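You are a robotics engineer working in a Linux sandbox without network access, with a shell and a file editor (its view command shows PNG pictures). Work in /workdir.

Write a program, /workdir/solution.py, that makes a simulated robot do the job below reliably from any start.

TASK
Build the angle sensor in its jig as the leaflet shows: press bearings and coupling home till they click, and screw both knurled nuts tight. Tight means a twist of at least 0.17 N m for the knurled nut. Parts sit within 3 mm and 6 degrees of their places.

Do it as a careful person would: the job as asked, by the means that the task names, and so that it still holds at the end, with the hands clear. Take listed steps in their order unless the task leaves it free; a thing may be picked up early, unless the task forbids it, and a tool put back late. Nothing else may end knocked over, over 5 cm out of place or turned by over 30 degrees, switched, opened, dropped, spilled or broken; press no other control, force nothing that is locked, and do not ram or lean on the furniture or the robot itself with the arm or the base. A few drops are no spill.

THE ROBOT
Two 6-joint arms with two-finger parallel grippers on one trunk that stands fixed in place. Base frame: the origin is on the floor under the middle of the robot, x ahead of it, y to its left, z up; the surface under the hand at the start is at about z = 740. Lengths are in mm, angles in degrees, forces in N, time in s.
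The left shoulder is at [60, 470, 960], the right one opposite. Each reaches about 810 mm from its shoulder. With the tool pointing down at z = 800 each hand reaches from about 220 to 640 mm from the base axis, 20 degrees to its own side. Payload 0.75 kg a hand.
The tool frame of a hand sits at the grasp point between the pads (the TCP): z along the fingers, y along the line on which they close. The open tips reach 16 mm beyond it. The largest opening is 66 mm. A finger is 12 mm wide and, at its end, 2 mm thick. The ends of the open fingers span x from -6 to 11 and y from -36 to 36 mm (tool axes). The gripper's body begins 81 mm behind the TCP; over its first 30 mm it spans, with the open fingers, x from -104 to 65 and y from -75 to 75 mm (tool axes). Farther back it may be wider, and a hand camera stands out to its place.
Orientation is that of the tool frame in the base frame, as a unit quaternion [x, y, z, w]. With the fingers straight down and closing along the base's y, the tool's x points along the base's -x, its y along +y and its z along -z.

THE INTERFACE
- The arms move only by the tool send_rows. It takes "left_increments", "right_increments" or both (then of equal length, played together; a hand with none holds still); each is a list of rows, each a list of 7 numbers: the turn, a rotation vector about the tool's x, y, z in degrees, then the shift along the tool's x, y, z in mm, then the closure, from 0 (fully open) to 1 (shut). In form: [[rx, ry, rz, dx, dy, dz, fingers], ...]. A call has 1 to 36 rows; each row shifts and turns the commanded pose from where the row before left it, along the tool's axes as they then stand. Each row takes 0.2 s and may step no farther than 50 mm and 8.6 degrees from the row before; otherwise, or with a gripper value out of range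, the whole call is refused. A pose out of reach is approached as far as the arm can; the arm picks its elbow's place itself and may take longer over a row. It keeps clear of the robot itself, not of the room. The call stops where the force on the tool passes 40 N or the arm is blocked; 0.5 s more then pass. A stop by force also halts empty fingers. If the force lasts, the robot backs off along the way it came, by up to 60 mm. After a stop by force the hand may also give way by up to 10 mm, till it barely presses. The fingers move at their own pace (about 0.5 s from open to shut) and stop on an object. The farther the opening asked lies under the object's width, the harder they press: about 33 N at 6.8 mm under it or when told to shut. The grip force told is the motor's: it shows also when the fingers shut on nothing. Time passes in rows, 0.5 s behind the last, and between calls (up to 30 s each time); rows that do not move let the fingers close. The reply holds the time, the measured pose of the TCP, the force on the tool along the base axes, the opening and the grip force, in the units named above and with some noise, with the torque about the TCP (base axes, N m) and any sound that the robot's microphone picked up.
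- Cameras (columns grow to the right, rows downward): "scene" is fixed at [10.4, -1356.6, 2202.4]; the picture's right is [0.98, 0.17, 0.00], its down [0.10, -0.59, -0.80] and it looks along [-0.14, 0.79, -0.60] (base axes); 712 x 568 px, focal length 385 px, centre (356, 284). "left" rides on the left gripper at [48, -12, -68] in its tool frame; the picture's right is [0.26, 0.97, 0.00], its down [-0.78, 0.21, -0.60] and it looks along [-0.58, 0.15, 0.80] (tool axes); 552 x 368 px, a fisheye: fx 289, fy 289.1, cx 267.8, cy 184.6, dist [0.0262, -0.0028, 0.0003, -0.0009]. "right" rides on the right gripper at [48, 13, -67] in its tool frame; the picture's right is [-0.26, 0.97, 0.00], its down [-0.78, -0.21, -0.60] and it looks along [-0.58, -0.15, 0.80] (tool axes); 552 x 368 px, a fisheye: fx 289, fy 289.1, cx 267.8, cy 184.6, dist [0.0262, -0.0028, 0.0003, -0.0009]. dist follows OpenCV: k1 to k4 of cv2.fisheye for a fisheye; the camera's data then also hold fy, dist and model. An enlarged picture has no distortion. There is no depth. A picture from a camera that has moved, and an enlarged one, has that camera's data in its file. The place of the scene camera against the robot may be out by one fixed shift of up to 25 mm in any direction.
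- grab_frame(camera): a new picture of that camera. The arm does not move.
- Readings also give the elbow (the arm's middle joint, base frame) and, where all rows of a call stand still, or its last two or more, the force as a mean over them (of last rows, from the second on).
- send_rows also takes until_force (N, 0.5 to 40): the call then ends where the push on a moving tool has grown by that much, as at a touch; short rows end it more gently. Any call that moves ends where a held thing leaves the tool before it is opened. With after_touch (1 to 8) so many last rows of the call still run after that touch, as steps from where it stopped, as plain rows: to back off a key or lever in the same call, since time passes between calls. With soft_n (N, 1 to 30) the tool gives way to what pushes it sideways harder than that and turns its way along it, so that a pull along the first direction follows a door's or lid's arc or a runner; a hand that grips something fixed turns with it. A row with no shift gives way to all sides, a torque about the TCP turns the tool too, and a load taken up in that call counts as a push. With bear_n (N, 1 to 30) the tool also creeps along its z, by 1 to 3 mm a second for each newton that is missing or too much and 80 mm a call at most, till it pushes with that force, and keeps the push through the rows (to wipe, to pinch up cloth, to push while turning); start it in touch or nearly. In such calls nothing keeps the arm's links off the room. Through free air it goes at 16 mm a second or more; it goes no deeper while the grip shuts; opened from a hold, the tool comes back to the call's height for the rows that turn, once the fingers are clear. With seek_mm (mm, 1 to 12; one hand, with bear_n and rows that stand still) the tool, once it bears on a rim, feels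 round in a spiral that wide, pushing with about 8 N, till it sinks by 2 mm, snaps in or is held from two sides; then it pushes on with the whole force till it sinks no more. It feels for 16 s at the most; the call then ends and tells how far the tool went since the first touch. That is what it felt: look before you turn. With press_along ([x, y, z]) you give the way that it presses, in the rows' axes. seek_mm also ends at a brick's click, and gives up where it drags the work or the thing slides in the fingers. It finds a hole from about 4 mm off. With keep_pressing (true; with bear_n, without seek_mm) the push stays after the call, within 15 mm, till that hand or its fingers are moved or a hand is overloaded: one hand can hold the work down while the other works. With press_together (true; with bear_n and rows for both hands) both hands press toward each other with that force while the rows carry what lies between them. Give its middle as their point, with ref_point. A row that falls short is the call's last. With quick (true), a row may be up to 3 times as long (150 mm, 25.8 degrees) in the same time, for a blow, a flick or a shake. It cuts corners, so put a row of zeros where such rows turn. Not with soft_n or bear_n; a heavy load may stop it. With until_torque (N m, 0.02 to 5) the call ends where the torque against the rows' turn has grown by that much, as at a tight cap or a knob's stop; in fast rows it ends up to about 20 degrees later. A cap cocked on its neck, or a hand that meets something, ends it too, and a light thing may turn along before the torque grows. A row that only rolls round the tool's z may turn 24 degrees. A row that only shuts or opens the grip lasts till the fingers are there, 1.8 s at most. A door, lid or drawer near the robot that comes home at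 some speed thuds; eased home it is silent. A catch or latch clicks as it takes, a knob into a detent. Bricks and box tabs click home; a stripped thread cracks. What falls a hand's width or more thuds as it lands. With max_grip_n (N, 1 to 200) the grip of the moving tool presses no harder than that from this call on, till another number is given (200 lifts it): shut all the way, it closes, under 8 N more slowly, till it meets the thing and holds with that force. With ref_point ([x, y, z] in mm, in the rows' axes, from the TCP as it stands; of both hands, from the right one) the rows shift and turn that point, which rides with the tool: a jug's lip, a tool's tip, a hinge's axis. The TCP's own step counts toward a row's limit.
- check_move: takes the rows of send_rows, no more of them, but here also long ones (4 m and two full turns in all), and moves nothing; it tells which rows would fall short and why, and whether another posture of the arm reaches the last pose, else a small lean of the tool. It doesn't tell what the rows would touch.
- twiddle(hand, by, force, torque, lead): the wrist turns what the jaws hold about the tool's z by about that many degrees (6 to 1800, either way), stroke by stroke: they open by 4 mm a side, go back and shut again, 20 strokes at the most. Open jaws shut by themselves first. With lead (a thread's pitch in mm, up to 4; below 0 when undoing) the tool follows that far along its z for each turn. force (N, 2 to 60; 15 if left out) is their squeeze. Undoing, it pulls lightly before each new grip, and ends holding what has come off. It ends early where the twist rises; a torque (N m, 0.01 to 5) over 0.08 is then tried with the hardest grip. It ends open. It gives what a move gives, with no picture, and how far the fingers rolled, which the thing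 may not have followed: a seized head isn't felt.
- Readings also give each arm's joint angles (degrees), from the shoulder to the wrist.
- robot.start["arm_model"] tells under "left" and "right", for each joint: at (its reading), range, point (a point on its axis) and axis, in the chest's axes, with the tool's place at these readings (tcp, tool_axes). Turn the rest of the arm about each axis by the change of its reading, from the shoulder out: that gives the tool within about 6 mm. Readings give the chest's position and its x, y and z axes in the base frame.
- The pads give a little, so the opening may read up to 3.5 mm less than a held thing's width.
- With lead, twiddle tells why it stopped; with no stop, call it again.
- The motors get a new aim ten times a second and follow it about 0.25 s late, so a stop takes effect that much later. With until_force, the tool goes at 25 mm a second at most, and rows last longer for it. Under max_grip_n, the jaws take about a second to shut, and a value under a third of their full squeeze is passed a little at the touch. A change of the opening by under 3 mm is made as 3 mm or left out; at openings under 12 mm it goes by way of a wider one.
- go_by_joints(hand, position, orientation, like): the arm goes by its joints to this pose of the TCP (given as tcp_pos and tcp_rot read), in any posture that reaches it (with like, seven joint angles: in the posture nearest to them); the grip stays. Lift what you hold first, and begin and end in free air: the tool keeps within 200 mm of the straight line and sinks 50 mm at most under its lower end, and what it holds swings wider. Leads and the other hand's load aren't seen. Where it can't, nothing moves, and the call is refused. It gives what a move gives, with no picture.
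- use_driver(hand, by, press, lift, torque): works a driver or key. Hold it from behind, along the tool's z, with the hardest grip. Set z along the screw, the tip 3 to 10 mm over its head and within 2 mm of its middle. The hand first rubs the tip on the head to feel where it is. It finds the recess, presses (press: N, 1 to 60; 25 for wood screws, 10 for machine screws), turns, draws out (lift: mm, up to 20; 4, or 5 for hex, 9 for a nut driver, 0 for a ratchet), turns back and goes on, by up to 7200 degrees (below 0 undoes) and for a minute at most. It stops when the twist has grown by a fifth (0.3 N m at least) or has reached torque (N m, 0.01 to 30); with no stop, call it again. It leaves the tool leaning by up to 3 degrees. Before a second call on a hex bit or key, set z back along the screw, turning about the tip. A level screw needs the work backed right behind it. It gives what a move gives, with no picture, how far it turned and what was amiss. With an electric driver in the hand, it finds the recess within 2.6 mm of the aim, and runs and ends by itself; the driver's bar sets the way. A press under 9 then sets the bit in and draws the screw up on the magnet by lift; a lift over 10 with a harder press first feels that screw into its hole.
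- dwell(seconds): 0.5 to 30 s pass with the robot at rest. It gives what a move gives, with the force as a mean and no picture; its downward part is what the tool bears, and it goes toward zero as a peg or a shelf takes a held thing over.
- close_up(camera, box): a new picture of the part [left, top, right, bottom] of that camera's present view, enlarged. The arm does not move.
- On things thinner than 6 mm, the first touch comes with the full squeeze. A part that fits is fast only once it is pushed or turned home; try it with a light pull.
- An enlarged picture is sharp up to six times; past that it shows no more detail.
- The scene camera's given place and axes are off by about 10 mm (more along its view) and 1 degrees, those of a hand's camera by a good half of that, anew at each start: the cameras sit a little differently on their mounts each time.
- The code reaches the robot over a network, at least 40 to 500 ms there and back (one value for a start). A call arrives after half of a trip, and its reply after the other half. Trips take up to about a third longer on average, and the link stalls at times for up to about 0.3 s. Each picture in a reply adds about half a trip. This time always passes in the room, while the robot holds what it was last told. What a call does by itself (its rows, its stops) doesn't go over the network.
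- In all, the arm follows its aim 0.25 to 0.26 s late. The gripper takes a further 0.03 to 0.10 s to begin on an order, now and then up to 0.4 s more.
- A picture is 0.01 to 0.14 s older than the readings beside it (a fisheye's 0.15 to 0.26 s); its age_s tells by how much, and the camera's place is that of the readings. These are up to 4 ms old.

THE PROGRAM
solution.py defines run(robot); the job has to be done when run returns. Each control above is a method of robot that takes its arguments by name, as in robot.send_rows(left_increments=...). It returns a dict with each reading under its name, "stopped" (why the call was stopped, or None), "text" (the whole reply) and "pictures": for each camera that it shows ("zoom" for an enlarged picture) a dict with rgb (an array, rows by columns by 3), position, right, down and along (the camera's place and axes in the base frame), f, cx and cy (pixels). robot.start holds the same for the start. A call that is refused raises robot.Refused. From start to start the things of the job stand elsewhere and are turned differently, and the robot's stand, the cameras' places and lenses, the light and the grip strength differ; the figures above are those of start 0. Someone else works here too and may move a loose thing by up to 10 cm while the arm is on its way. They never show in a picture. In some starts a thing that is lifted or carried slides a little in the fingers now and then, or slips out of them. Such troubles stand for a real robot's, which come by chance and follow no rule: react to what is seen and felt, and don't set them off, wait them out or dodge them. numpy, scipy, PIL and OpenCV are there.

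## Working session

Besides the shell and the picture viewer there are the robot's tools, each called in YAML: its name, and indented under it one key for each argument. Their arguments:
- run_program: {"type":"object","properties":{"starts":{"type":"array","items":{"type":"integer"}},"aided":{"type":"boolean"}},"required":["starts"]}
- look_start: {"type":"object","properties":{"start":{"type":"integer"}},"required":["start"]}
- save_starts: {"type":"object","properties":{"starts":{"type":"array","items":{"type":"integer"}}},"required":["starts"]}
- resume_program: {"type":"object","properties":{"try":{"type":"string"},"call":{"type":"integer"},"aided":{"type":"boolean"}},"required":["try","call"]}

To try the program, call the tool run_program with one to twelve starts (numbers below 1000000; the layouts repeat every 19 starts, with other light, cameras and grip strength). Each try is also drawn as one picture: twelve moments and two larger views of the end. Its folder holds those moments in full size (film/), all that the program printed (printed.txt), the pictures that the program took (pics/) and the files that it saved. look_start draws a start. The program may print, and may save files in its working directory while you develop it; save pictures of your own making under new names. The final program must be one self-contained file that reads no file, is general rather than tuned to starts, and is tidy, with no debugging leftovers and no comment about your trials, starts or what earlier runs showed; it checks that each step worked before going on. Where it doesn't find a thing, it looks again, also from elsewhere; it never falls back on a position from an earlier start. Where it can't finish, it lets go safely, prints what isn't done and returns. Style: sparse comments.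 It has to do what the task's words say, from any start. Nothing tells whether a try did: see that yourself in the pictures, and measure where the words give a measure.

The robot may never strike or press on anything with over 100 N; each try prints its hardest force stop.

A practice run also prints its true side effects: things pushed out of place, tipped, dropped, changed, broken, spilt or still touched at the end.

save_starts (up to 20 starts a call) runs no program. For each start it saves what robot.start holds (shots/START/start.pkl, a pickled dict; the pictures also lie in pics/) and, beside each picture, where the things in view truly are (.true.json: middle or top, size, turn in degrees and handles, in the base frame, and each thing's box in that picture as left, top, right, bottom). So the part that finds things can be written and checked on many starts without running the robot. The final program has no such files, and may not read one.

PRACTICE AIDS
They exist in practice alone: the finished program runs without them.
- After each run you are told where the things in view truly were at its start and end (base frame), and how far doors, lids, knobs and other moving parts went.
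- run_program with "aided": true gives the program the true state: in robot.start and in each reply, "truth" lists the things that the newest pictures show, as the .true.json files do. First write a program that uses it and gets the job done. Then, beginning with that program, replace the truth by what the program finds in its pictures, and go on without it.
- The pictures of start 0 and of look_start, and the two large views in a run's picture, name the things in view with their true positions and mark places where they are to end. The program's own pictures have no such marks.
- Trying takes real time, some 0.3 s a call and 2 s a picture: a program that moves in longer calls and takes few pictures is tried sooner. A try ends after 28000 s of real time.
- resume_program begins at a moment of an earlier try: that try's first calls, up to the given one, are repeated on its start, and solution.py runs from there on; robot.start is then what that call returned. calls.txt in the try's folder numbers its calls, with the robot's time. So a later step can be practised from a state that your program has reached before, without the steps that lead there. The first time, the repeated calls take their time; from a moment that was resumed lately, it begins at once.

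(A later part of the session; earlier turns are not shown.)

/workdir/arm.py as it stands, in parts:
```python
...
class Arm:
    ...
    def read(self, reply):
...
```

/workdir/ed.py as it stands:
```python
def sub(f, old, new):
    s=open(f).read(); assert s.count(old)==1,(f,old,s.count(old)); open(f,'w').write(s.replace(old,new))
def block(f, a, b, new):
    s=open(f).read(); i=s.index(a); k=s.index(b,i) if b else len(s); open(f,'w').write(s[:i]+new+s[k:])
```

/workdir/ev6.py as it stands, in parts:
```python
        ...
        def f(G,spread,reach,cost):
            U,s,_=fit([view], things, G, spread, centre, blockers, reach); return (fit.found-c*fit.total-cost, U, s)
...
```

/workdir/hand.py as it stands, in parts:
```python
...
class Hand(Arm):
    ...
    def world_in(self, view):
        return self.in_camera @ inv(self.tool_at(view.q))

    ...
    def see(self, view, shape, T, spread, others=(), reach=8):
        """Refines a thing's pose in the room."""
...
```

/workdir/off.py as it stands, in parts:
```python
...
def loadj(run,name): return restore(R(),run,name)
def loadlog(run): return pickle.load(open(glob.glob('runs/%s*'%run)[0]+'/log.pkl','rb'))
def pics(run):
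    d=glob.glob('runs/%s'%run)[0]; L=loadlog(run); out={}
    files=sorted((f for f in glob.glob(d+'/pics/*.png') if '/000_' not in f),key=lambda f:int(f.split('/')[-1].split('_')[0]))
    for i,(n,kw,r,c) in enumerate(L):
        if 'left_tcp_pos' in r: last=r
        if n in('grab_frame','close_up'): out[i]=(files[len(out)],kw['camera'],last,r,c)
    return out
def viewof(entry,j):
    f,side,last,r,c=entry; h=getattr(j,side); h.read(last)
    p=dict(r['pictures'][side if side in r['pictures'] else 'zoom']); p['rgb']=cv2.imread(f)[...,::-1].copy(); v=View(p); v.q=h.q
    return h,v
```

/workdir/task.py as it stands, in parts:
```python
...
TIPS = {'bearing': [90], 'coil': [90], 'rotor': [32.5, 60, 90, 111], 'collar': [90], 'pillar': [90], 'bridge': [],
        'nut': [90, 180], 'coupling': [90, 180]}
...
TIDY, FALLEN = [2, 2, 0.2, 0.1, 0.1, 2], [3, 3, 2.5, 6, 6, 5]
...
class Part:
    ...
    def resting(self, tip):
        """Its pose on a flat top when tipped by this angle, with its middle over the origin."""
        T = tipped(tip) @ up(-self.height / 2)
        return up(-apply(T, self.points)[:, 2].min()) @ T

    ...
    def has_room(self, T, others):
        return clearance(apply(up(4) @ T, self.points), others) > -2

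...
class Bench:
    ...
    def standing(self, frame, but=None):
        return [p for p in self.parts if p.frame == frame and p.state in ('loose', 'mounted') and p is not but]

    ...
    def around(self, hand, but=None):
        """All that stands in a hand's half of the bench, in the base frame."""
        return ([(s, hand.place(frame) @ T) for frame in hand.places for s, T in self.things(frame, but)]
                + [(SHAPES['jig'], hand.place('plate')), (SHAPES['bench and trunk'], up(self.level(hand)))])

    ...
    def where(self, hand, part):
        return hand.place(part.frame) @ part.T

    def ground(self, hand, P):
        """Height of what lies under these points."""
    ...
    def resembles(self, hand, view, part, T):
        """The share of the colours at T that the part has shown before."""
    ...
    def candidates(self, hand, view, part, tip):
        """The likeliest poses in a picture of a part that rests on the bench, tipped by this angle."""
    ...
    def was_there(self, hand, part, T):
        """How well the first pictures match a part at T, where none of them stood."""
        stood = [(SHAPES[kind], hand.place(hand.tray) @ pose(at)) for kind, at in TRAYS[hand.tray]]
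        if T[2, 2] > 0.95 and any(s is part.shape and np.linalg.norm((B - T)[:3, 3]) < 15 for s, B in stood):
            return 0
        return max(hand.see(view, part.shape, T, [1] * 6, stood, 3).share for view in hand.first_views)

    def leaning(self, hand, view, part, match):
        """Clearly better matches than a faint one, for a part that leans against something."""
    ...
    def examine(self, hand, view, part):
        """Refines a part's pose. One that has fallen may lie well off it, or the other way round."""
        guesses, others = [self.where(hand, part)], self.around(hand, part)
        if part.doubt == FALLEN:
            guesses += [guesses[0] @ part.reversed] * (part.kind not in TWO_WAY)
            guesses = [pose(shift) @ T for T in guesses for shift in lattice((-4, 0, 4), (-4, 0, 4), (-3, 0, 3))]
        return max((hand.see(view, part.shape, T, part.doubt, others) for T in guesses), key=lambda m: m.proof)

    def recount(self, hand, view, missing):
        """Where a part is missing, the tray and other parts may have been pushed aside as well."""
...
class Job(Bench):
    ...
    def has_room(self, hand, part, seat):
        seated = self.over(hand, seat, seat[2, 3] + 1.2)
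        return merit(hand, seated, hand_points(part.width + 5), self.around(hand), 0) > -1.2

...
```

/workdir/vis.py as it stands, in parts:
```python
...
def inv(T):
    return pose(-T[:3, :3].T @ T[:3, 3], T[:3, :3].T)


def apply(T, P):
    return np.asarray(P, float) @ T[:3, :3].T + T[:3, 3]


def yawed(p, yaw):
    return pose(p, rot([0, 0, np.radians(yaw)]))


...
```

```bash
cd /workdir && cat hand.py plan.py
```

```text
def hull_points(corners, spacing):
    """Points spread over the surface of a convex body."""
    corners, points = np.array(corners, float), []
    for a, b, c in corners[ConvexHull(corners).simplices]:
        n = int(max(np.linalg.norm(b - a), np.linalg.norm(c - a)) / spacing * 2) + 1
        points += [a + ((b - a) * i + (c - a) * j) / n for i in range(n + 1) for j in range(n + 1 - i)]
    points = np.r_[corners, points]
    return points[np.unique(np.rint(points / spacing), axis=0, return_index=True)[1]]


FINGER_POINTS = np.r_[
    hull_points([(x, y, z) for z, xs, ys in ((16, (-1.4, 8.5), (0, 2)), (-14, (-12, 17), (3, 15)))
                 for x in xs for y in ys], 2.2),
    hull_points([(x, y, z) for z, xs, ys in ((-14, (-12, 17), (3, 15)), (-48, (-28, 30), (6, 25)),
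                                             (-73, (-20, 20), (6, 30))) for x in xs for y in ys], 5)]
BODY_POINTS = np.r_[hull_points(lattice((-20, 18), (-75, 75), (-73, -100)), 9),
                    hull_points(lattice((18, 64), (-26, 26), (-56, -100)), 6),
                    hull_points(lattice((-104, -55), (-25, 25), (-90, -135)), 12)]


def hand_points(gap):
    finger = FINGER_POINTS + [0, gap / 2, 0]
    return np.r_[finger, finger * [1, -1, 1], BODY_POINTS]


def clearance(points, things):
    return min([99] + [shape.distance(apply(inv(T), points), T[2, 2] > 0.9) for shape, T in things])


class Hand(Arm):
    """An arm with its camera. It learns how its readings err from the fixtures that it sees."""
    DOUBT = [1.5, 0.7, 0.7, 3.5, 1.5, 3] + [0.7, 0.7, 0.7, 0.25, 0.25, 0.2]
    DRIFT = np.array([0.35, 0.35, 0.35, 0.15, 0.15, 0.15])
    PLACE = np.array([30, 30, 3, 0.4, 0.4, 10])
    NUDGES = np.r_[lattice([-3, 3], [0], [0], [0], [0], [0]), lattice([0], [0], [-3, 3], [0], [0], [0]),
                   lattice([0], [0], [0], [0], [-10, -5, 0, 5, 10], [0])]
    SLIDES = lattice(np.arange(-12, 12.1, 1.5), [0], np.arange(-12, 15.1, 1.5), [0], np.arange(-28, 29, 4), [0])

    def __init__(self, robot, side, tray):
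        super().__init__(robot, side)
        self.tray, self.sign = tray, 1 if side == 'left' else -1
        self.slots, self.places = {tray: slice(18, 24), 'plate': slice(24, 30)}, {}
        self.x, self.cov = np.zeros(30), np.diag(np.r_[self.DOUBT, self.DRIFT, self.PLACE, self.PLACE] ** 2)
        self.mount = inv(self.tcp) @ View(robot.start['pictures'][side]).read
        self.in_camera, self.last_look, self.load = inv(self.mount), self.tcp, None
        self.first_views, self.shunned = [], []

    def tool_at(self, q, x=None):
        x = self.x if x is None else x
        return self.chain.fk(q + np.radians(x[:6])) @ twist(x[6:12] + x[12:18])

    @property
    def tool(self):
        return self.tool_at(self.q)

    def joints_for(self, T, seed=None):
        offset = np.radians(self.x[:6])
        seed = self.q if seed is None else seed
        return self.chain.ik(T @ inv(twist(self.x[6:12] + self.x[12:18])), seed + offset) - offset

    def posture(self, T):
        """Joint angles for a pose, elbow up and wrist bent down, and how comfortable they are (under 0: not)."""
        shoulder, wrist = self.chain.points[1], apply(T, (0, 0, -200))
        way = wrist - shoulder
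        reach = np.linalg.norm(way)
        if reach > 600:
            return None, (585 - reach) / 2
        q = np.array([-self.sign * np.arctan2(way[1], way[0]), 0.4, 1.5, 0, 1, 0])
        for _ in range(6):
            _, J, P = self.chain.links(q)
            q[:3] += np.linalg.solve(np.cross(J[3:, :3].T, P[4] - P[:3]).T, wrist - P[4]).clip(-0.6, 0.6)
        F, J, P = self.chain.links(q)
        fore, across = (P[4] - P[3]) / np.linalg.norm(P[4] - P[3]), J[3:, 4]
        bend = np.cross(fore, T[:3, 2])
        q[3] = np.arctan2(np.cross(across, bend) @ J[3:, 3], across @ bend)
        q[4] = np.arccos(fore @ T[:3, 2])
        F, J, _ = self.chain.links(q)
        q[5] = rotvec(T[:3, :3] @ F[:3, :3].T) @ J[3:, 5]
        q = self.joints_for(T, q)
        room = np.degrees(np.minimum(q - self.chain.range[:, 0], self.chain.range[:, 1] - q)).min() - 6
        elbow, roll, bend = np.degrees(q[2:5])
        return q, min((585 - reach) / 2, 148 - elbow, 125 - abs(roll), bend - 18, room, wrist[0] - 190)

    def line(self, T, step=25.0, turn=6.0, start=None):
        path = [self.q if start is None else start]
        for U in between(self.tool_at(path[0]), T, step, turn):
            path.append(self.joints_for(U, path[-1]))
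        return path[1:]

    def move(self, T, step=25.0, learn=0.5):
        self.follow(self.line(T, step), learn)

    def travel(self, T, height):
        """Rises to a height, swings over by the joints, and comes down to T."""
        here, over = self.tool, T.copy()
        here[2, 3], over[2, 3] = max(here[2, 3], height), max(T[2, 3], height)
        path = self.line(here)
        start, end = path[-1], self.joints_for(over, self.posture(T)[0])
        n = int(max(np.abs(end - start).max() / 0.1, np.linalg.norm((over - here)[:3, 3]) / 35)) + 1
        for t in np.arange(1, n + 1) / n:
            q = start + t * (end - start)
            U = self.tool_at(q)
            U[2, 3] = max(U[2, 3], height)
            path.append(self.joints_for(U, q))
        self.follow(path + self.line(T, 20, start=end))

    def settle(self, T, across, along, point):
        """Nudges a point of the tool to where T puts it, asking less the longer that takes."""
        bias = self.bias.copy()
        for slack in 1, 1, 1, 1, 1.2, 1.4, 1.6, 1.9, 2.2, 2.5:
            miss = apply(self.tool, point) - apply(T, point)
            if np.hypot(*miss[:2]) < across * slack and abs(miss[2]) < along * slack:
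                return
            if slack > 1 and np.linalg.norm(miss) > 7:
                self.bias, self.shunned = bias, self.shunned + [T]
                raise Trouble('something is in the way')
            self.move(T)

    def closure_for(self, gap):
        return float(np.clip((65.9 - gap) / 66.7, 0, 1))

    def grip(self, gap):
        self.send([self.relax()] * 4, [self.closure_for(gap)] * 4)

    def snap(self):
        self.read(self.robot.dwell(seconds=0.5))
        return View(self.robot.grab_frame(camera=self.side)['pictures'][self.side], self.q)

    def blockers(self, load=True):
        own = fingers(self.gap) + ([self.load] if load and self.load else [])
        return [(shape, self.in_camera @ T) for shape, T in own]

    def find_mount(self, view):
        """Finds where the camera truly sits, from the picture of the open fingers."""
        things, T = fingers(self.gap), inv(self.mount)
        shifts = lattice(np.arange(-14, 14.1, 0.8), np.arange(-14, 14.1, 0.8), np.arange(-21, 22, 3))
        guesses = search(view, things, T, np.tile(np.eye(3), (len(shifts), 1, 1)), shifts, count=150)
        fits = [fit(view, things, G, [8, 8, 8, 0.7, 0.7, 0.7], self.mount[:3, 3], reach=10, prior=T) for G in guesses]
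        best = max(fits, key=lambda f: f.share)
        self.in_camera = best.T
        return best.share

    def world_in(self, view):
        return self.in_camera @ inv(self.tool_at(view.q))

    def place(self, name, x=None):
        return self.places[name] @ twist((self.x if x is None else x)[self.slots[name]])

    def scan(self, view, name, things, middle, span):
        """Searches a picture for a fixture that stands anywhere near middle."""
        T = self.world_in(view) @ pose(middle)
        grid = lattice(*(np.arange(-half, half + 1, 7) for half in span), np.arange(-180, 180, 5))
        turns = T[:3, :3] @ Rot.from_euler('z', grid[:, 2:], degrees=True).as_matrix() @ T[:3, :3].T
        shifts = apply(T, grid * [1, 1, 0]) - turns @ T[:3, 3]
        fits = [fit(view, things, G, [10, 10, 10, 3, 3, 5], blockers=self.blockers(), reach=10)
                for G in search(view.halved(), things, T, turns, shifts, keep=8, count=200)]
        T, share, _, _ = max(fits, key=lambda f: f.share)
        if share < 0.45:
            return False
        W, slot = inv(self.world_in(view)) @ T, self.slots[name]
        yaw = heading_of(W[:, 0])
        if name == 'plate' and abs(yaw) > 90:
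            T, yaw = T @ yawed((0, 0, 0), 180), yaw + 180
        self.places[name] = yawed((W[0, 3], W[1, 3], middle[2]), yaw)
        self.x[slot], self.cov[slot], self.cov[:, slot] = 0, 0, 0
        self.cov[slot, slot] = np.diag(self.PLACE ** 2)
        return self.sight(view, name, things, T) > 0

    def sight(self, view, name, things, guess=None, hiding=()):
        """Corrects the arm's model and a fixture's place from a picture. Gives the share of edges found, or 0."""
        q, here = view.q, self.chain.fk(view.q)
        keep = np.ones(30)
        keep[12:18] = np.exp(-np.linalg.norm(untwist(inv(self.last_look) @ here) * [1, 1, 1, 3, 3, 3]) / 100 - 0.02)
        self.x, self.cov, self.last_look = self.x * keep, self.cov * np.outer(keep, keep), here
        self.cov[12:18, 12:18] += np.diag(self.DRIFT ** 2 * (1 - keep[12:18] ** 2))

        def expect(x):
            return self.in_camera @ inv(self.tool_at(q, x)) @ self.place(name, x)

        prior = expect(self.x)
        J = np.array([untwist(inv(prior) @ expect(self.x + step)) * 100 for step in np.eye(30) / 100]).T
        S = J @ self.cov @ J.T
        blockers = self.blockers() + [(shape, prior @ B) for shape, B in hiding]
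        guesses = [prior if guess is None else guess]
        if guess is None and np.trace(S[:3, :3]) > 4:
            guesses += swing(view, things, prior, blockers, 40, 3)
        fits = [fit(view, things, G, S, blockers=blockers, reach=6, prior=prior) for G in guesses]
        T, share, _, left = max(fits, key=lambda f: f.share)
        change = untwist(inv(prior) @ T)
        odd = change @ np.linalg.solve(S, change)
        print('  sight %s share %.2f odd %.1f' % (name, share, odd), change, np.sqrt(np.diag(left)))  # DEV
        self.robot.note(things=things, T=T, blockers=blockers)  # DEV
        if share < 0.4 or odd > 60:
            return 0
        gain = self.cov @ J.T @ np.linalg.inv(S)
        self.x = self.x + gain @ change
        self.cov = self.cov - gain @ (S - left) @ gain.T
        return share

    def loosen(self, name, shift, turn):
        """Allows for a fixture having been nudged."""
        slot = self.slots[name]
        self.cov[slot, slot] += np.diag(np.array([shift, shift, 0, 0, 0, turn]) ** 2.0)

    def see(self, view, shape, T, spread, others=(), reach=8):
        """Refines a thing's pose in the room."""
        W, things = self.world_in(view), [(shape, np.eye(4))]
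        blockers = self.blockers() + [(s, W @ B) for s, B in others]
        axes = np.kron(np.eye(2), T[:3, :3])
        match = fit(view, things, W @ T, axes.T @ np.diag(np.square(spread)) @ axes, blockers=blockers, reach=reach)
        self.robot.note(things=things, T=match.T, blockers=blockers)  # DEV
        return match._replace(T=inv(W) @ match.T)

    def see_load(self, view):
        """Refines how the load sits in the fingers. A slide has to be borne out clearly by the picture."""
        (shape, held), blockers = self.load, self.blockers(False)
        things, T, centre = [(shape, np.eye(4))], self.in_camera @ held, apply(inv(held), CORNER)

        def moves(slides):
            return self.in_camera @ np.array([twist(x, CORNER) for x in slides]) @ inv(self.in_camera)

        still = fit(view, things, T, [1, 1, 1, 2, 2, 2], centre, blockers, 6)
        guesses = list(moves(self.NUDGES) @ T)
        if still.share < 0.55:
            slid = moves(self.SLIDES)
            guesses += search(view, things, T, slid[:, :3, :3], slid[:, :3, 3], blockers, 5, 150)
        best = max((fit(view, things, G, [1.5, 1.5, 1.5, 4, 4, 3], centre, blockers) for G in guesses),
                   key=lambda f: f.proof)
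        if best.proof < still.proof + 4:
            best = still
        self.robot.note(things=things, T=best.T, blockers=blockers)  # DEV
        print('  load share %.2f' % best.share, untwist(inv(T) @ best.T), 'proof %.1f %.1f' % (still.proof, best.proof))  # DEV
        if best.share > 0.3:
            self.load = shape, inv(self.in_camera) @ best.T
CORNER = np.array([8.5, 0, 16])
SAFE_Z = 885.0
HEADINGS = np.arange(-180, 180, 5)


def up(height):
    return pose((0, 0, height))


def spin(angle):
    return yawed((0, 0, 0), angle)


def tipped(angle):
    return pose(R=rot([0, np.radians(angle), 0]))


def grasp_pose(heading, tilt, low, back=1.0):
    """The tool's pose round an upright part, with the fingers' lowest corner low above the part's foot."""
    T = tool_pose((0, 0, 0), 0, tilt)
    T[:3, 3] = (-back, 0, low) - T[:3, :3] @ CORNER
    return spin(heading) @ T


def loose_grasp(tilt, height):
    """The tool's pose, leaning any way against a part's axis, with the pads on that axis at this height."""
    T = tool_pose((0, 0, 0), 0, tilt)
    T[:3, 3] = (0, 0, height) - T[:3, :3] @ (3.5, 0, 13)
    return T


def merit(hand, T, points, things, rise):
    """How well a pose suits the arm and how much room it leaves round the hand; under 0 it is cramped."""
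    comfort = hand.posture(T)[1]
    if comfort > -4:
        comfort = min(comfort, hand.posture(up(rise) @ T)[1] + 4)
    if comfort <= -4:
        return comfort
    room = clearance(apply(T, points), things)
    least = min(room, comfort / 2, 5)
    if any(np.linalg.norm(untwist(inv(U) @ T) / [3, 3, 3, 1, 1, 1]) < 30 for U in hand.shunned):
        return min(least, 0)
    return least if least < 0 else least + 0.3 * min(room, 8) + 0.1 * min(comfort, 25)


def merits(hand, place, grasp, gap, things, rise=45, headings=HEADINGS):
    """The merits of a grasp that is turned round the axis of a part at place."""
    points = hand_points(gap)
    return np.array([merit(hand, place @ spin(h) @ grasp, points, things, rise) for h in headings])
```

```bash
cd /workdir && cat off.py && cat es.py && cat e.py && cat vis.py
```

```text
import sys,pickle,glob,os
src=''.join(open(f).read() for f in 'vis.py parts.py arm.py hand.py plan.py dev.py x.py task.py'.split())
exec(src)
import dbg
class R:
    base=0; log=[0]
    def note(s,**k): pass
def loadj(run,name): return restore(R(),run,name)
def loadlog(run): return pickle.load(open(glob.glob('runs/%s*'%run)[0]+'/log.pkl','rb'))
def pics(run):
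    d=glob.glob('runs/%s'%run)[0]; L=loadlog(run); out={}
    files=sorted((f for f in glob.glob(d+'/pics/*.png') if '/000_' not in f),key=lambda f:int(f.split('/')[-1].split('_')[0]))
    for i,(n,kw,r,c) in enumerate(L):
        if 'left_tcp_pos' in r: last=r
        if n in('grab_frame','close_up'): out[i]=(files[len(out)],kw['camera'],last,r,c)
    return out
def viewof(entry,j):
    f,side,last,r,c=entry; h=getattr(j,side); h.read(last)
    p=dict(r['pictures'][side if side in r['pictures'] else 'zoom']); p['rgb']=cv2.imread(f)[...,::-1].copy(); v=View(p); v.q=h.q
    return h,v
RATE = 0.3
_transport = Job.transport
def transport(self, hand, part, goal):
    first = not getattr(part, 'tried', False); part.tried = True
    if not first or RNG.random() > RATE * (2 if part.kind in ('rotor', 'nut', 'coupling', 'pillar', 'collar', 'bridge') else 0.9):
        return _transport(self, hand, part, goal)
    def follow(path, learn=0.5, closures=None):
        k = int(RNG.integers(2, max(3, len(path) * 0.8))); path = path[:k + 3]
        print('SABOTAGE', part.kind, k, hand.tool_at(path[min(k, len(path) - 1)])[:3, 3])
        Hand.follow(hand, path, 0, [hand.closure] * k + [hand.closure_for(part.width + 12)] * (len(path) - k))
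    hand.follow = follow
    try: _transport(self, hand, part, goal)
    finally: del hand.follow
    hand.grip(-9)
    raise Trouble('sabotage')
Job.transport = transport
Job.screw = lambda self, hand, nut, seat: None
@logged
def run(robot):
    global RNG
    RNG = np.random.default_rng(int(abs(robot.start['left_tcp_pos'][0] * 1000 + robot.start['right_tcp_pos'][1] * 77)))
    j = Job(robot)
    j.begin()
    print([p.colour for p in j.parts]); keep(robot, j, 's0')
    for i, (name, action, *args) in enumerate(j.steps()):
        try: action(*args); keep(robot, j, 's%d' % (i + 1))
        except Lost as e:
            print('LOST', name, e); tell(j, j.busy)
            if 'coil' not in name and name != 'nut': break
            j.persist(j.busy, j.unload)
            for p in j.parts:
                if p.state == 'missing' or p.state == 'loose' and p.doubt == FALLEN: p.state, p.kind = 'mounted', 'gone'
    else: print('ALL DONE')
    j.persist(j.busy, j.withdraw)
@logged
def run(robot):
    j = Job(robot)
    j.begin()
    print([p.colour for p in j.parts]); keep(robot, j, 's0')
    go(robot, j)
import copy
from collections import namedtuple

import cv2
import numpy as np
from scipy.spatial import ConvexHull
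from scipy.spatial.transform import Rotation as Rot

Match = namedtuple('Match', 'T share proof doubt')


def rot(v):
    return cv2.Rodrigues(np.asarray(v, float))[0]


def rotvec(R):
    return Rot.from_matrix(R).as_rotvec()


def pose(p=(0, 0, 0), R=None):
    T = np.eye(4)
    T[:3, 3] = p
    if R is not None:
        T[:3, :3] = R
    return T


def inv(T):
    return pose(-T[:3, :3].T @ T[:3, 3], T[:3, :3].T)


def apply(T, P):
    return np.asarray(P, float) @ T[:3, :3].T + T[:3, 3]


def yawed(p, yaw):
    return pose(p, rot([0, 0, np.radians(yaw)]))


def heading_of(way):
    return np.degrees(np.arctan2(way[1], way[0]))


def twist(x, centre=(0, 0, 0)):
    """Shift x[:3] (mm) and turn x[3:] (degrees) about a centre."""
    R = rot(np.radians(x[3:]))
    return pose(centre - R @ centre + x[:3], R)


def untwist(T, centre=(0, 0, 0)):
    return np.r_[apply(T, centre) - centre, np.degrees(rotvec(T[:3, :3]))]


class View:
    """One picture of a hand's fisheye camera, and the joint angles at which it was taken."""

    def __init__(self, pic, q=None):
        self.img = cv2.GaussianBlur(pic['rgb'].astype(np.float32), (0, 0), 0.7)
        self.h, self.w = self.img.shape[:2]
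        self.f, self.c, self.dist = pic['f'], np.array([pic['cx'], pic['cy']]) - 0.5, pic['dist']
        axes = np.array([pic['right'], pic['down'], pic['along']], float).T
        self.read = pose(pic['position'], Rot.from_matrix(axes).as_matrix())
        self.q, self.maps = q, None

    def halved(self):
        small = copy.copy(self)
        small.img = cv2.resize(self.img, (self.w // 2, self.h // 2), interpolation=cv2.INTER_AREA)
        small.h, small.w = small.img.shape[:2]
        small.f, small.c, small.maps = self.f / 2, (self.c - 0.5) / 2, None
        return small

    def project(self, P):
        r = np.maximum(np.hypot(P[..., 0], P[..., 1]), 1e-9)
        a = np.minimum(np.arctan2(r, P[..., 2]), 1.5)
        k, b = self.dist, a * a
        bent = a * (1 + b * (k[0] + b * (k[1] + b * (k[2] + b * k[3]))))
        return self.c + (self.f * bent / r)[..., None] * P[..., :2]

    def inside(self, uv, margin=2):
        return ((uv >= margin) & (uv <= np.array([self.w, self.h]) - 1 - margin)).all(-1)

    def sample(self, uv):
        uv = np.asarray(uv, np.float32)
        flat = uv.reshape(len(uv), -1, 2)
        out = cv2.remap(self.img, flat, None, cv2.INTER_LINEAR, borderMode=cv2.BORDER_REPLICATE)
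        return out.reshape(uv.shape[:-1] + (3,))


class Shape:
    """A rigid thing made of upright turned bodies and boxes, with the edges that a camera sees on it.

    A pale thing has less contrast, so fainter edges count for it."""

    def __init__(self, contrast=1.0):
        self.contrast, self.points, self.tangents, self.steps = contrast, [], [], []
        self.flanks, self.cones, self.hulls = [], [], []

    def circle(self, r, z, at=(0, 0)):
        n = 24 if r < 7 else 48
        a = np.arange(n) * 2 * np.pi / n
        c, s = np.cos(a), np.sin(a)
        self.points.append(np.c_[at[0] + r * c, at[1] + r * s, np.full(n, z)])
        self.tangents.append(np.c_[-s, c, 0 * a])
        self.steps.append(np.full(n, 2 * np.pi * r / n))
        return self

    def line(self, a, b, n=None):
        a, b = np.array(a, float), np.array(b, float)
        size = np.linalg.norm(b - a)
        n = n or max(3, int(size / 3))
        self.points.append(a + (np.arange(n)[:, None] + 0.5) / n * (b - a))
        self.tangents.append(np.tile((b - a) / size, (n, 1)))
        self.steps.append(np.full(n, size / n))
        return self

    def turned(self, profile, at=(0, 0), rims=None):
        for (r0, z0), (r1, z1) in zip(profile, profile[1:]):
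            if z1 > z0:
                self.cones.append((*at, r0, z0, r1, z1))
                if z1 - z0 > 2.5 and abs(r1 - r0) < 0.2 * (z1 - z0):
                    self.flanks.append((*at, r0, z0, r1, z1))
        for i, (r, z) in enumerate(profile):
            if rims is None or i in rims:
                self.circle(r, z, at)
        return self

    def box(self, low, high, edges=True):
        (x0, y0, z0), (x1, y1, z1) = low, high
        self.hulls.append(np.c_[np.r_[np.eye(3), -np.eye(3)], np.r_[-np.array(high), low]])
        corners = [(x0, y0), (x1, y0), (x1, y1), (x0, y1)]
        for a, b in zip(corners, corners[1:] + corners[:1]) if edges else ():
            self.line((*a, z1), (*b, z1)).line((*a, z0), (*b, z0))
        return self

    def solid(self, corners):
        self.hulls.append(np.unique(ConvexHull(corners).equations.round(6), axis=0))
        return self

    def edges(self, eye):
        """Points, tangents and spacings of all edges, with the outlines seen from eye."""
        P, D, S = list(self.points), list(self.tangents), list(self.steps)
        for x, y, r0, z0, r1, z1 in self.flanks:
            n = max(3, int((z1 - z0) / 1.5 + 0.3))
            t = (np.arange(n)[:, None] + 0.5) / n
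            far = max(np.hypot(eye[0] - x, eye[1] - y), r0 + 1e-3)
            for side in (-1, 1):
                a = np.arctan2(eye[1] - y, eye[0] - x) + side * np.arccos(r0 / far)
                low, high = (np.array([x + r * np.cos(a), y + r * np.sin(a), z]) for r, z in ((r0, z0), (r1, z1)))
                P.append(low + t * (high - low))
                D.append(np.tile((high - low) / np.linalg.norm(high - low), (n, 1)))
                S.append(np.full(n, (z1 - z0) / n))
        return np.concatenate(P), np.concatenate(D), np.concatenate(S)

    def distance(self, P, upright):
        """Rough distance of points that come from above; whatever lies lower than all of them is left out."""
        floor, gaps = P[:, 2].min() + 0.5 if upright else -np.inf, [99.0]
        for H in self.hulls:
            H = H[H[:, 2] > -0.5]
            if -H[H[:, 2].argmax(), 3] > floor:
                gaps.append((P @ H[:, :3].T + H[:, 3]).max(1).min())
        for x, y, r0, foot, r1, top in self.cones:
            if top > floor:
                along = P[:, 2] - top if upright else np.maximum(P[:, 2] - top, foot - P[:, 2])
                gaps.append(np.maximum(np.hypot(P[:, 0] - x, P[:, 1] - y) - max(r0, r1), along).min())
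        return min(gaps)

    def hides(self, eye, P, slack=-0.15):
        """Whether the shape, grown by slack, lies between eye and each point."""
        d = P - eye
        hit = np.zeros(len(P), bool)
        for H in self.hulls:
            k = d @ H[:, :3].T
            t = -(H[:, :3] @ eye + H[:, 3] - slack) / np.where(np.abs(k) < 1e-9, 1e-9, k)
            hit |= np.where(k < 0, t, 0).max(1).clip(0) < np.where(k >= 0, t, 1).min(1).clip(None, 1)
        if self.cones:
            x, y, r0, z0, r1, z1 = np.array(self.cones).T[:, :, None]
            dz = np.where(np.abs(d[:, 2]) < 1e-6, 1e-6, d[:, 2])
            ta, tb = (z0 - slack - eye[2]) / dz, (z1 + slack - eye[2]) / dz
            t0, t1 = np.minimum(ta, tb).clip(0), np.maximum(ta, tb).clip(None, 1)
            ex, ey, slope = eye[0] - x, eye[1] - y, (r1 - r0) / (z1 - z0)
            re, rd = r0 + slack + slope * (eye[2] - z0), slope * dz
            a = d[:, 0] ** 2 + d[:, 1] ** 2 - rd ** 2
            b = ex * d[:, 0] + ey * d[:, 1] - re * rd
            c = ex ** 2 + ey ** 2 - re ** 2
            mid = np.clip(-b / np.maximum(a, 1e-9), t0, np.maximum(t0, t1))
            gap = np.min([a * t * t + 2 * b * t + c for t in (t0, t1, mid)], 0)
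            hit |= ((t0 < t1) & (gap < 0)).any(0)
        return hit


def hidden(eye, P, things, slack):
    out = np.zeros(len(P), bool)
    for shape, T in things:
        B = inv(T)
        out |= shape.hides(apply(B, eye), apply(B, P), slack)
    return out


def seen_edges(view, things, blockers, spacing=3.0):
    """Visible edge points of things, in the camera's frame, with picture normals and weights."""
    eye, found = np.zeros(3), []
    for shape, T in things:
        P, D, S = shape.edges(inv(T)[:3, 3])
        found.append((apply(T, P), D @ T[:3, :3].T, S))
    P, D, S = map(np.concatenate, zip(*found))
    uv = view.project(P)
    index = np.flatnonzero(view.inside(uv, 4) & (P[:, 2] > 5))
    index = index[~hidden(eye, P[index], things, -0.15)]
    index = index[~hidden(eye, P[index], blockers, 0.8)]
    P, uv = P[index], uv[index]
    along = (view.project(P + 0.01 * D[index]) - uv) * 100
    size = np.maximum(np.linalg.norm(along, axis=1), 1e-9)
    normal = np.c_[along[:, 1], -along[:, 0]] / size[:, None]
    length = size * S[index]
    weight = np.minimum(1, length / spacing)
    if len(things) == 1:
        # Edges that fall together in the picture count only once.
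        off = uv - uv[:, None]
        across = (off * normal[:, None]).sum(-1) ** 2
        near = np.exp(-across / 8 - ((off ** 2).sum(-1) - across) / 50) * (normal @ normal.T) ** 4
        weight = weight / np.maximum(1, near @ length / 12.5)
    return P, uv, normal, weight


def edge_profiles(view, uv, normal, reach):
    """Contrast across each edge point at whole-pixel offsets from -reach to reach."""
    across = np.arange(-reach - 1, reach + 2)[None, :, None, None] * normal[:, None, None]
    along = np.array([-1.5, 0, 1.5])[None, None, :, None] * (normal[:, ::-1] * [-1, 1])[:, None, None]
    patch = view.sample(uv[:, None, None] + across + along)
    line = patch.mean(2)
    step = np.linalg.norm(line[:, 2:] - line[:, :-2], axis=-1)
    skew = np.linalg.norm(patch[:, 1:-1, 2] - patch[:, 1:-1, 0], axis=-1) / 1.5
    return step, skew, line[:, 1:-1].mean(-1)


def edge_peaks(view, uv, normal, reach, contrast, count=4):
    """Offsets and strengths (0 to 1) of the clearest edges across each point."""
    g, skew, light = edge_profiles(view, uv, normal, reach + 1)
    a, b, c = g[:, :-2], g[:, 1:-1], g[:, 2:]
    clear = np.maximum(b - 1.5 * skew[:, 1:-1], 0) / (8 + 0.15 * contrast * light[:, 1:-1])
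    strength = np.where((b > a) & (b >= c), clear ** 2 / (1 + clear ** 2), 0)
    offset = np.arange(-reach, reach + 1) + 0.5 * (a - c) / np.minimum(a - 2 * b + c, -1e-6)
    best = np.argsort(-strength, 1)[:, :count]
    return np.take_along_axis(offset, best, 1).clip(-99, 99), np.take_along_axis(strength, best, 1)


def soft_match(shift, offset, strength, sigma):
    """Residual and weight of each edge point, shared among the edges near it."""
    r = offset - shift[:, None]
    w = strength * np.exp(-0.5 * (r / sigma) ** 2)
    total = w.sum(1)
    return (w * r).sum(1) / np.maximum(total, 1e-9), total / (total + 0.15)


def fit(view, things, T, spread, centre=(0, 0, 0), blockers=(), reach=8, prior=None):
    """Refines T, the pose of things in the camera's frame, on the picture's edges.

    spread is the doubt of the prior pose in mm and degrees along the things' axes, about centre.
    Gives the pose, the share of edges that were found, the weight of that proof, and the doubt that is left."""
    prior = T if prior is None else prior
    spread = np.asarray(spread, float)
    W = np.diag(spread ** -2.0) if spread.ndim == 1 else np.linalg.inv(spread)
    centre = np.asarray(centre, float)
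    found, total, H = 0, 0, W
    for span in [reach] + [r for r in (10, 5) if r < reach] + [3]:
        P, uv, normal, weight = seen_edges(view, [(s, T @ B) for s, B in things], blockers)
        if not len(P):
            break
        local = apply(inv(T), P)
        J = np.stack([((view.project(apply(T @ twist(x, centre), local)) - uv) * normal).sum(1) * 100
                      for x in np.eye(6) / 100], 1)
        offset, strength = edge_peaks(view, uv, normal, span, things[0][0].contrast)
        x, x0 = np.zeros(6), untwist(inv(T) @ prior, centre)
        for sigma in np.geomspace(span / 2, max(0.7, span / 5), 8):
            r, w = soft_match(J @ x, offset, strength, sigma)
            gain = w * weight / (6 * sigma ** 2)
            H = J.T @ (J * gain[:, None]) + W
            x += np.linalg.solve(H, J.T @ (gain * r) + W @ (x0 - x))
        T = T @ twist(x, centre)
        found, total = (w * weight).sum(), weight.sum()
    return Match(T, found / (total + 10), found - total / 4, np.linalg.inv(H))


def edge_maps(view):
    """How much each pixel looks like an edge, for eight directions."""
    gx, gy = (cv2.Sobel(view.img, -1, *d, scale=0.25) for d in ((1, 0), (0, 1)))
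    floor = 8 + 0.15 * view.img.mean(2)
    maps = []
    for a in np.arange(8) * np.pi / 8:
        c, s = np.cos(a), np.sin(a)
        clear = np.linalg.norm(gx * c + gy * s, axis=2) - 1.5 * np.linalg.norm(gy * c - gx * s, axis=2)
        clear = (clear.clip(0) / floor).astype(np.float32) ** 2
        m = cv2.GaussianBlur(cv2.dilate(clear / (1 + clear), np.ones((3, 3))), (0, 0), 1.2)
        maps.append(np.pad(m - cv2.blur(m, (25, 25)), 1))
    return np.array(maps)


def outline(view, things, T, blockers, count):
    """A fair sample of the visible edge points, and the direction of each in the picture."""
    P, _, normal, weight = seen_edges(view, [(s, T @ B) for s, B in things], blockers)
    if len(P) < 10:
        return None, None
    pick = np.searchsorted(np.cumsum(weight), (np.arange(count) + 0.5) / count * weight.sum())
    return P[pick], np.round(np.arctan2(normal[pick, 1], normal[pick, 0]) / np.pi * 8).astype(int) % 8


def likeness(view, P, way):
    """How well each set of points lies on edges of the picture."""
    if view.maps is None:
        view.maps = edge_maps(view)
    at = np.rint(view.project(P)).astype(int) + 1
    return view.maps[way, at[..., 1].clip(0, view.h + 1), at[..., 0].clip(0, view.w + 1)].mean(1)


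def search(view, things, T, turns, shifts, blockers=(), keep=3, count=300):
    """The likeliest of the poses that these turns and shifts, in the camera's frame, make of T."""
    P, way = outline(view, things, T, blockers, count)
    if P is None:
        return [T]
    score = [likeness(view, P @ turns[i:i + 1000].transpose(0, 2, 1) + shifts[i:i + 1000, None], way)
             for i in range(0, len(turns), 1000)]
    best, seen = [], []
    for i in np.argsort(-np.concatenate(score))[:300]:
        at = view.project(P @ turns[i].T + shifts[i])
        if all(np.linalg.norm(at - other, axis=1).mean() > 6 for other in seen):
            seen.append(at)
            best.append(pose(shifts[i], turns[i]) @ T)
        if len(best) == keep:
            break
    return best


def lattice(*axes):
    return np.stack(np.meshgrid(*axes, indexing='ij'), -1).reshape(-1, len(axes))


def swing(view, things, T, blockers=(), reach=40, keep=3):
    """The likeliest poses that a turn of the camera by up to reach pixels would give."""
    grid = np.arange(-reach, reach + 1, 2.0) / view.f
    turns = Rot.from_rotvec(lattice(grid, grid, [0])).as_matrix()
    return search(view, things, T, turns, np.zeros((len(turns), 3)), blockers, keep)
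```

```bash
cd /workdir && cat > q10.py <<'EOF'
exec(open('off.py').read())
import io,contextlib,time
run='051_start13'
P=pics(run); j=loadj(run,'t43'); part=[p for p in j.parts if p.state=='missing'][0]
L=loadlog(run)
for call in (47,50,53,56,59):
    h,v=viewof(P[call],j); h.load=None
    buf=io.StringIO()
    with contextlib.redirect_stdout(buf): j.recount(h,v,part)
    others=j.around(h,part)
    tr=[t for t in L[call][2].get('truth',[]) if 'bearing' in t['name']]
    print(call,[(t['centre'],t.get('tilt')) for t in tr], [j.where(h,p)[:3,3].round(1) for p in j.standing(h.tray) if p.kind=='bearing'])
    best=[]
    for tip in (0,20,45):
        rest=part.resting(tip)
        for dx in (-6,0,6):
          for dy in (-6,0,6):
            for yaw in range(0,360,30) if tip else [0]:
                m=h.see(v,part.shape,yawed((649+dx,226+dy,746),yaw)@rest,FALLEN,others,5)
                best.append((m.share,m.proof,tip,yaw,apply(m.T,(0,0,4.5)).round(1),m.T[:3,2].round(2),part.has_room(m.T,others)))
    for b in sorted(best,key=lambda b:-b[0])[:4]: print('   ',b)
EOF
python3 q10.py 2>&1 | tail -40
```

```text
47 [([590.0, -267.0, 752.0], 0), ([649.0, 226.0, 755.0], 20), ([659.0, 250.0, 750.0], 0)] [array([657.1, 250.9, 746.6])]
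    (np.float64(0.493304300264978), np.float64(17.828920701746092), 20, 270, array([649.9, 227.5, 755.1]), array([ 0.02, -0.34,  0.94]), np.True_)
    (np.float64(0.48897480778478414), np.float64(17.23529968296704), 20, 240, array([650.8, 227.1, 755.4]), array([-0.1 , -0.32,  0.94]), np.True_)
    (np.float64(0.4661565790906765), np.float64(16.133617369826425), 20, 210, array([650.7, 226.2, 754.9]), array([-0.27, -0.31,  0.91]), np.True_)
    (np.float64(0.465590515364444), np.float64(16.233402196020272), 20, 300, array([649.2, 227.9, 754.6]), array([ 0.13, -0.29,  0.95]), np.True_)
50 [([590.0, -267.0, 752.0], 0), ([649.0, 226.0, 755.0], 20), ([659.0, 250.0, 750.0], 0)] [array([657. , 252.8, 746.7])]
    (np.float64(0.5856468123469959), np.float64(37.357208864133796), 20, 210, array([649. , 227.6, 753.3]), array([-0.17, -0.25,  0.95]), np.True_)
    (np.float64(0.5848528269620786), np.float64(37.26416821204074), 20, 240, array([648.4, 227.9, 753.9]), array([-0.13, -0.3 ,  0.94]), np.True_)
    (np.float64(0.5279341867104589), np.float64(30.592862727174175), 20, 270, array([647.4, 228.3, 753.9]), array([-0.  , -0.34,  0.94]), np.True_)
    (np.float64(0.5169496415165307), np.float64(25.050450278311637), 0, 0, array([649.6, 226.5, 749.9]), array([ 0.04, -0.08,  1.  ]), np.False_)
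53 [([590.0, -267.0, 752.0], 0), ([649.0, 226.0, 755.0], 20), ([659.0, 250.0, 750.0], 0)] [array([657.2, 253. , 747. ])]
    (np.float64(0.6534678402729385), np.float64(43.450502423284625), 20, 210, array([649. , 228.1, 754. ]), array([-0.17, -0.24,  0.96]), np.True_)
    (np.float64(0.650981636089621), np.float64(43.683374457885435), 20, 240, array([648.5, 228.3, 754.4]), array([-0.14, -0.29,  0.95]), np.True_)
    (np.float64(0.5893449043251576), np.float64(36.50065464456165), 20, 270, array([647.6, 228.5, 754.2]), array([-0.  , -0.32,  0.95]), np.True_)
    (np.float64(0.5889704581394787), np.float64(30.781760043833604), 0, 0, array([649.7, 227.4, 750.6]), array([ 0.01, -0.06,  1.  ]), np.False_)
56 [([590.0, -267.0, 752.0], 0), ([649.0, 226.0, 755.0], 20), ([659.0, 250.0, 750.0], 0)] [array([657.2, 252.9, 747. ])]
    (np.float64(0.5352519494732612), np.float64(31.84701675090524), 20, 240, array([648.1, 227.9, 754.1]), array([-0.11, -0.35,  0.93]), np.True_)
    (np.float64(0.5217910626609615), np.float64(30.582908646718558), 20, 270, array([647.6, 228.1, 754.5]), array([-0.05, -0.36,  0.93]), np.True_)
    (np.float64(0.48016528058431485), np.float64(26.625547949606776), 20, 210, array([648.8, 227.3, 753.8]), array([-0.2 , -0.27,  0.94]), np.True_)
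    (np.float64(0.43641576267258275), np.float64(21.674943528561197), 20, 300, array([647.8, 227.9, 754.9]), array([ 0.13, -0.3 ,  0.95]), np.True_)
59 [([590.0, -267.0, 752.0], 0), ([649.0, 226.0, 755.0], 20), ([659.0, 250.0, 750.0], 0)] [array([657.2, 252.9, 747. ])]
    (np.float64(0.5473022000622909), np.float64(32.13404881650521), 20, 240, array([647.9, 227.2, 753.9]), array([-0.12, -0.35,  0.93]), np.True_)
    (np.float64(0.5422458865487373), np.float64(31.584927650529753), 20, 270, array([647.6, 227.6, 754.3]), array([-0.06, -0.35,  0.93]), np.True_)
    (np.float64(0.5025616786838331), np.float64(27.89226492363899), 20, 210, array([648.6, 226.6, 753.2]), array([-0.18, -0.33,  0.92]), np.True_)
    (np.float64(0.43789141681473187), np.float64(21.077120723763446), 20, 300, array([649.7, 228.9, 754.2]), array([ 0.09, -0.3 ,  0.95]), np.True_)
```

```bash
cd /workdir && cat > p3.py <<'EOF'
from ed import *
block('task.py',"    def leaning(self","    def examine(self",'''    def leaning(self, hand, view, part, T):
        """The best match near T for a part that rests with one side on something."""
        eye, middle = inv(hand.world_in(view))[:3, 3], apply(T, (0, 0, part.height / 2))
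        floor, others, fits = self.ground(hand, middle[None])[0], self.around(hand, part), []
        for tip in np.degrees(np.arccos(T[2, 2])) + np.array([20, 40]):
            rest = part.resting(tip)
            z = floor + apply(rest, (0, 0, part.height / 2))[2]
            x, y, _ = eye + (middle - eye) * (z - eye[2]) / (middle[2] - eye[2])
            fits += [hand.see(view, part.shape, yawed((x, y, floor), yaw) @ rest, FALLEN, others, 5)
                     for yaw in range(0, 360, 30)]
        return max(fits, key=lambda f: f.proof)

    def spot(self, hand, view, part, places):
        """The best match for a missing part in one picture: at one of its own places, or anywhere that is free."""
        others, matches, options, seen = self.around(hand, part), [], [(0, None)], []
        strays = [T for tip in [0] + TIPS[part.kind] for T in self.candidates(hand, view, part, tip)]
        for k, guess in enumerate(places + strays):
            match = hand.see(view, part.shape, guess, FALLEN, others, 5)
            if match.share > 0.25:
                match = hand.see(view, part.shape, match.T, FALLEN, others, 4)
            nested = k < len(places) and np.hypot(*(match.T - guess)[:2, 3]) < 3.5
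            if match.share > 0.4 and not nested and not part.has_room(match.T, others):
                match = self.leaning(hand, view, part, match.T)
            if match.share > 0.3 and (nested or part.has_room(match.T, others)):
                matches.append((match, nested))
        for (T, share, _, _), nested in sorted(matches, key=lambda m: -m[0].proof):
            middle = apply(T, (0, 0, part.height / 2))
            if all(np.linalg.norm(middle - p) > 15 for p in seen):
                seen.append(middle)
                like, old = self.resembles(hand, view, part, T), self.was_there(hand, part, T)
                print('  option share %.2f like %.2f old %.2f' % (share, like, old), nested, middle, T[:3, 2])  # DEV
                if like > 0.1 and sum(np.linalg.norm(T[:3, 3] - p) < 8 for p in part.mirages) < 2:
                    options.append((share + 0.05 * nested + 0.1 * (like - 1) - max(0, old - 0.15), T))
        return max(options, key=lambda o: o[0])

''')
EOF
cat ed.py; cp task.py old/task_pre_lean.py; python3 p3.py && grep -n "def leaning\|def spot\|def examine" task.py && python3 q9.py a
```

```text
def sub(f, old, new):
    s=open(f).read(); assert s.count(old)==1,(f,old,s.count(old)); open(f,'w').write(s.replace(old,new))
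def block(f, a, b, new):
    s=open(f).read(); i=s.index(a); k=s.index(b,i) if b else len(s); open(f,'w').write(s[:i]+new+s[k:])
208:    def leaning(self, hand, view, part, T):
220:    def spot(self, hand, view, part, places):
243:    def examine(self, hand, view, part):
051_start13 47 12s
  option share 0.49 like 1.00 old 0.08 False [647.33 227.75 757.85] [-0.23 -0.44  0.87]
051_start13 50 16s
  option share 0.53 like 1.00 old 0.06 False [646.79 228.64 756.27] [-0.13 -0.4   0.91]
  option share 0.43 like 0.97 old 0.21 False [557.16  31.98 775.26] [ 0.97  0.24 -0.03]
  option share 0.38 like 1.00 old 0.11 False [733.88  23.45 755.75] [0.67 0.74 0.01]
051_start13 53 18s
  option share 0.60 like 1.00 old 0.06 False [646.41 228.13 757.14] [-0.14 -0.36  0.92]
  option share 0.34 like 1.00 old 0.28 False [536.01  13.59 770.84] [0.01 0.44 0.9 ]
  option share 0.40 like 1.00 old 0.31 False [520.57  35.49 774.65] [0.98 0.17 0.01]
051_start13 56 13s
  option share 0.45 like 1.00 old 0.08 False [645.54 229.33 758.45] [-0.03 -0.52  0.85]
051_start13 59 8s
  option share 0.44 like 1.00 old 0.08 False [646.6  230.21 758.37] [-0.21 -0.5   0.84]
051_start15 48 16s
  option share 0.39 like 1.00 old 0.21 False [750.88 294.8  755.89] [0.13 0.99 0.  ]
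  option share 0.37 like 0.75 old 0.01 False [618.96 120.06 745.23] [-0.01  0.01  1.  ]
051_start15 51 8s
  option share 0.43 like 1.00 old 0.23 False [752.01 294.81 754.71] [0.07 1.   0.01]
```

```bash
cd /workdir && python3 - <<'EOF'
from ed import *
sub('task.py',"np.array([20, 40]):","np.array([15, 30]):")
sub('task.py',"""                     for yaw in range(0, 360, 30)]
        return max(fits, key=lambda f: f.proof)""","""                     for yaw in range(0, 360, 30)]
        return max(fits, key=lambda f: f.share)""")
EOF
python3 q9.py a; cat e_8.py; cat e_7.py; cat x.py | head -80
```

```text
051_start13 47 14s
  option share 0.49 like 1.00 old 0.08 False [648.1  227.26 756.68] [-0.22 -0.4   0.89]
051_start13 50 17s
  option share 0.54 like 1.00 old 0.04 False [647.15 228.22 755.52] [-0.11 -0.34  0.93]
  option share 0.43 like 0.97 old 0.21 False [557.16  31.98 775.26] [ 0.97  0.24 -0.03]
  option share 0.38 like 1.00 old 0.11 False [733.88  23.45 755.75] [0.67 0.74 0.01]
051_start13 53 18s
  option share 0.61 like 1.00 old 0.06 False [646.85 228.04 756.43] [-0.13 -0.31  0.94]
  option share 0.34 like 1.00 old 0.28 False [536.38  12.95 769.71] [0.03 0.41 0.91]
  option share 0.40 like 1.00 old 0.31 False [520.57  35.49 774.65] [0.98 0.17 0.01]
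051_start13 56 14s
  option share 0.49 like 1.00 old 0.07 False [646.94 228.84 756.53] [-0.13 -0.43  0.89]
051_start13 59 8s
  option share 0.47 like 1.00 old 0.07 False [646.84 229.52 757.35] [-0.19 -0.47  0.86]
051_start15 48 15s
  option share 0.39 like 1.00 old 0.21 False [750.88 294.8  755.89] [0.13 0.99 0.  ]
  option share 0.37 like 0.75 old 0.01 False [618.96 120.06 745.23] [-0.01  0.01  1.  ]
051_start15 51 8s
  option share 0.43 like 1.00 old 0.23 False [752.01 294.81 754.71] [0.07 1.   0.01]
@logged
def run(robot):
    j = restore(robot, '048_start3', 't99')
    for p in j.parts: p.either_way = p.kind in TWO_WAY
    h = j.left; h.read(robot.start)
    part = j.mounted('bearing')[0]
    part.T, part.state, part.doubt, part.either_way = up(0) @ part.reversed, 'loose', FALLEN, False
    part.play = 6
    go(robot, j, 0, 2)
@logged
def run(robot):
    j = restore(robot, '046_start62', 't670')
    h = j.right; h.read(robot.start)
    j.fit_nut(STUDS[1]); go(robot, j, 15)
def show(h, what, T=None):
    print(' ', what, 't', h.reply['clock'], 'miss', untwist(h.tool @ inv(T), apply(T, CORNER)) if T is not None else '', 'F', h.force, 'gap', h.gap, h.reply[h.side + '_gripper_force'], h.reply['stopped'] or '', [l for l in h.reply['text'].split('\n') if 'hear' in l])
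def tell(j, h):
    robot = j.robot; r = robot.dwell(seconds=0.5); h.read(r)
    odd = [p for p in j.parts if p.state in ('held', 'missing') or p.state == 'loose' and p.doubt == FALLEN]
    print('TROUBLE', [(p.kind, p.state) for p in odd], h.reply['clock'], h.tool[:3, 3], h.gap, [(t['name'], t['centre'], t['tilt'], t['yaw']) for t in r.get('truth', []) if any(p.kind in t['name'] for p in odd)])
    keep(robot, j, 't%d' % (robot.base + len(robot.log) - 1))
def go(robot, j, first=0, last=99):
    for i, (name, action, *args) in list(enumerate(j.steps()))[first:last]:
        action(*args); keep(robot, j, 's%d' % (i + 1))
    j.park(j.busy); print('ALL DONE', j.busy.reply['clock'])
def truth(h, name):
    c=[x for x in h.reply.get('truth',[]) if name in x['name']]
    return c and ((np.array(c[0]['centre'])-(540,0,773)).tolist(), c[0]['tilt'])
```

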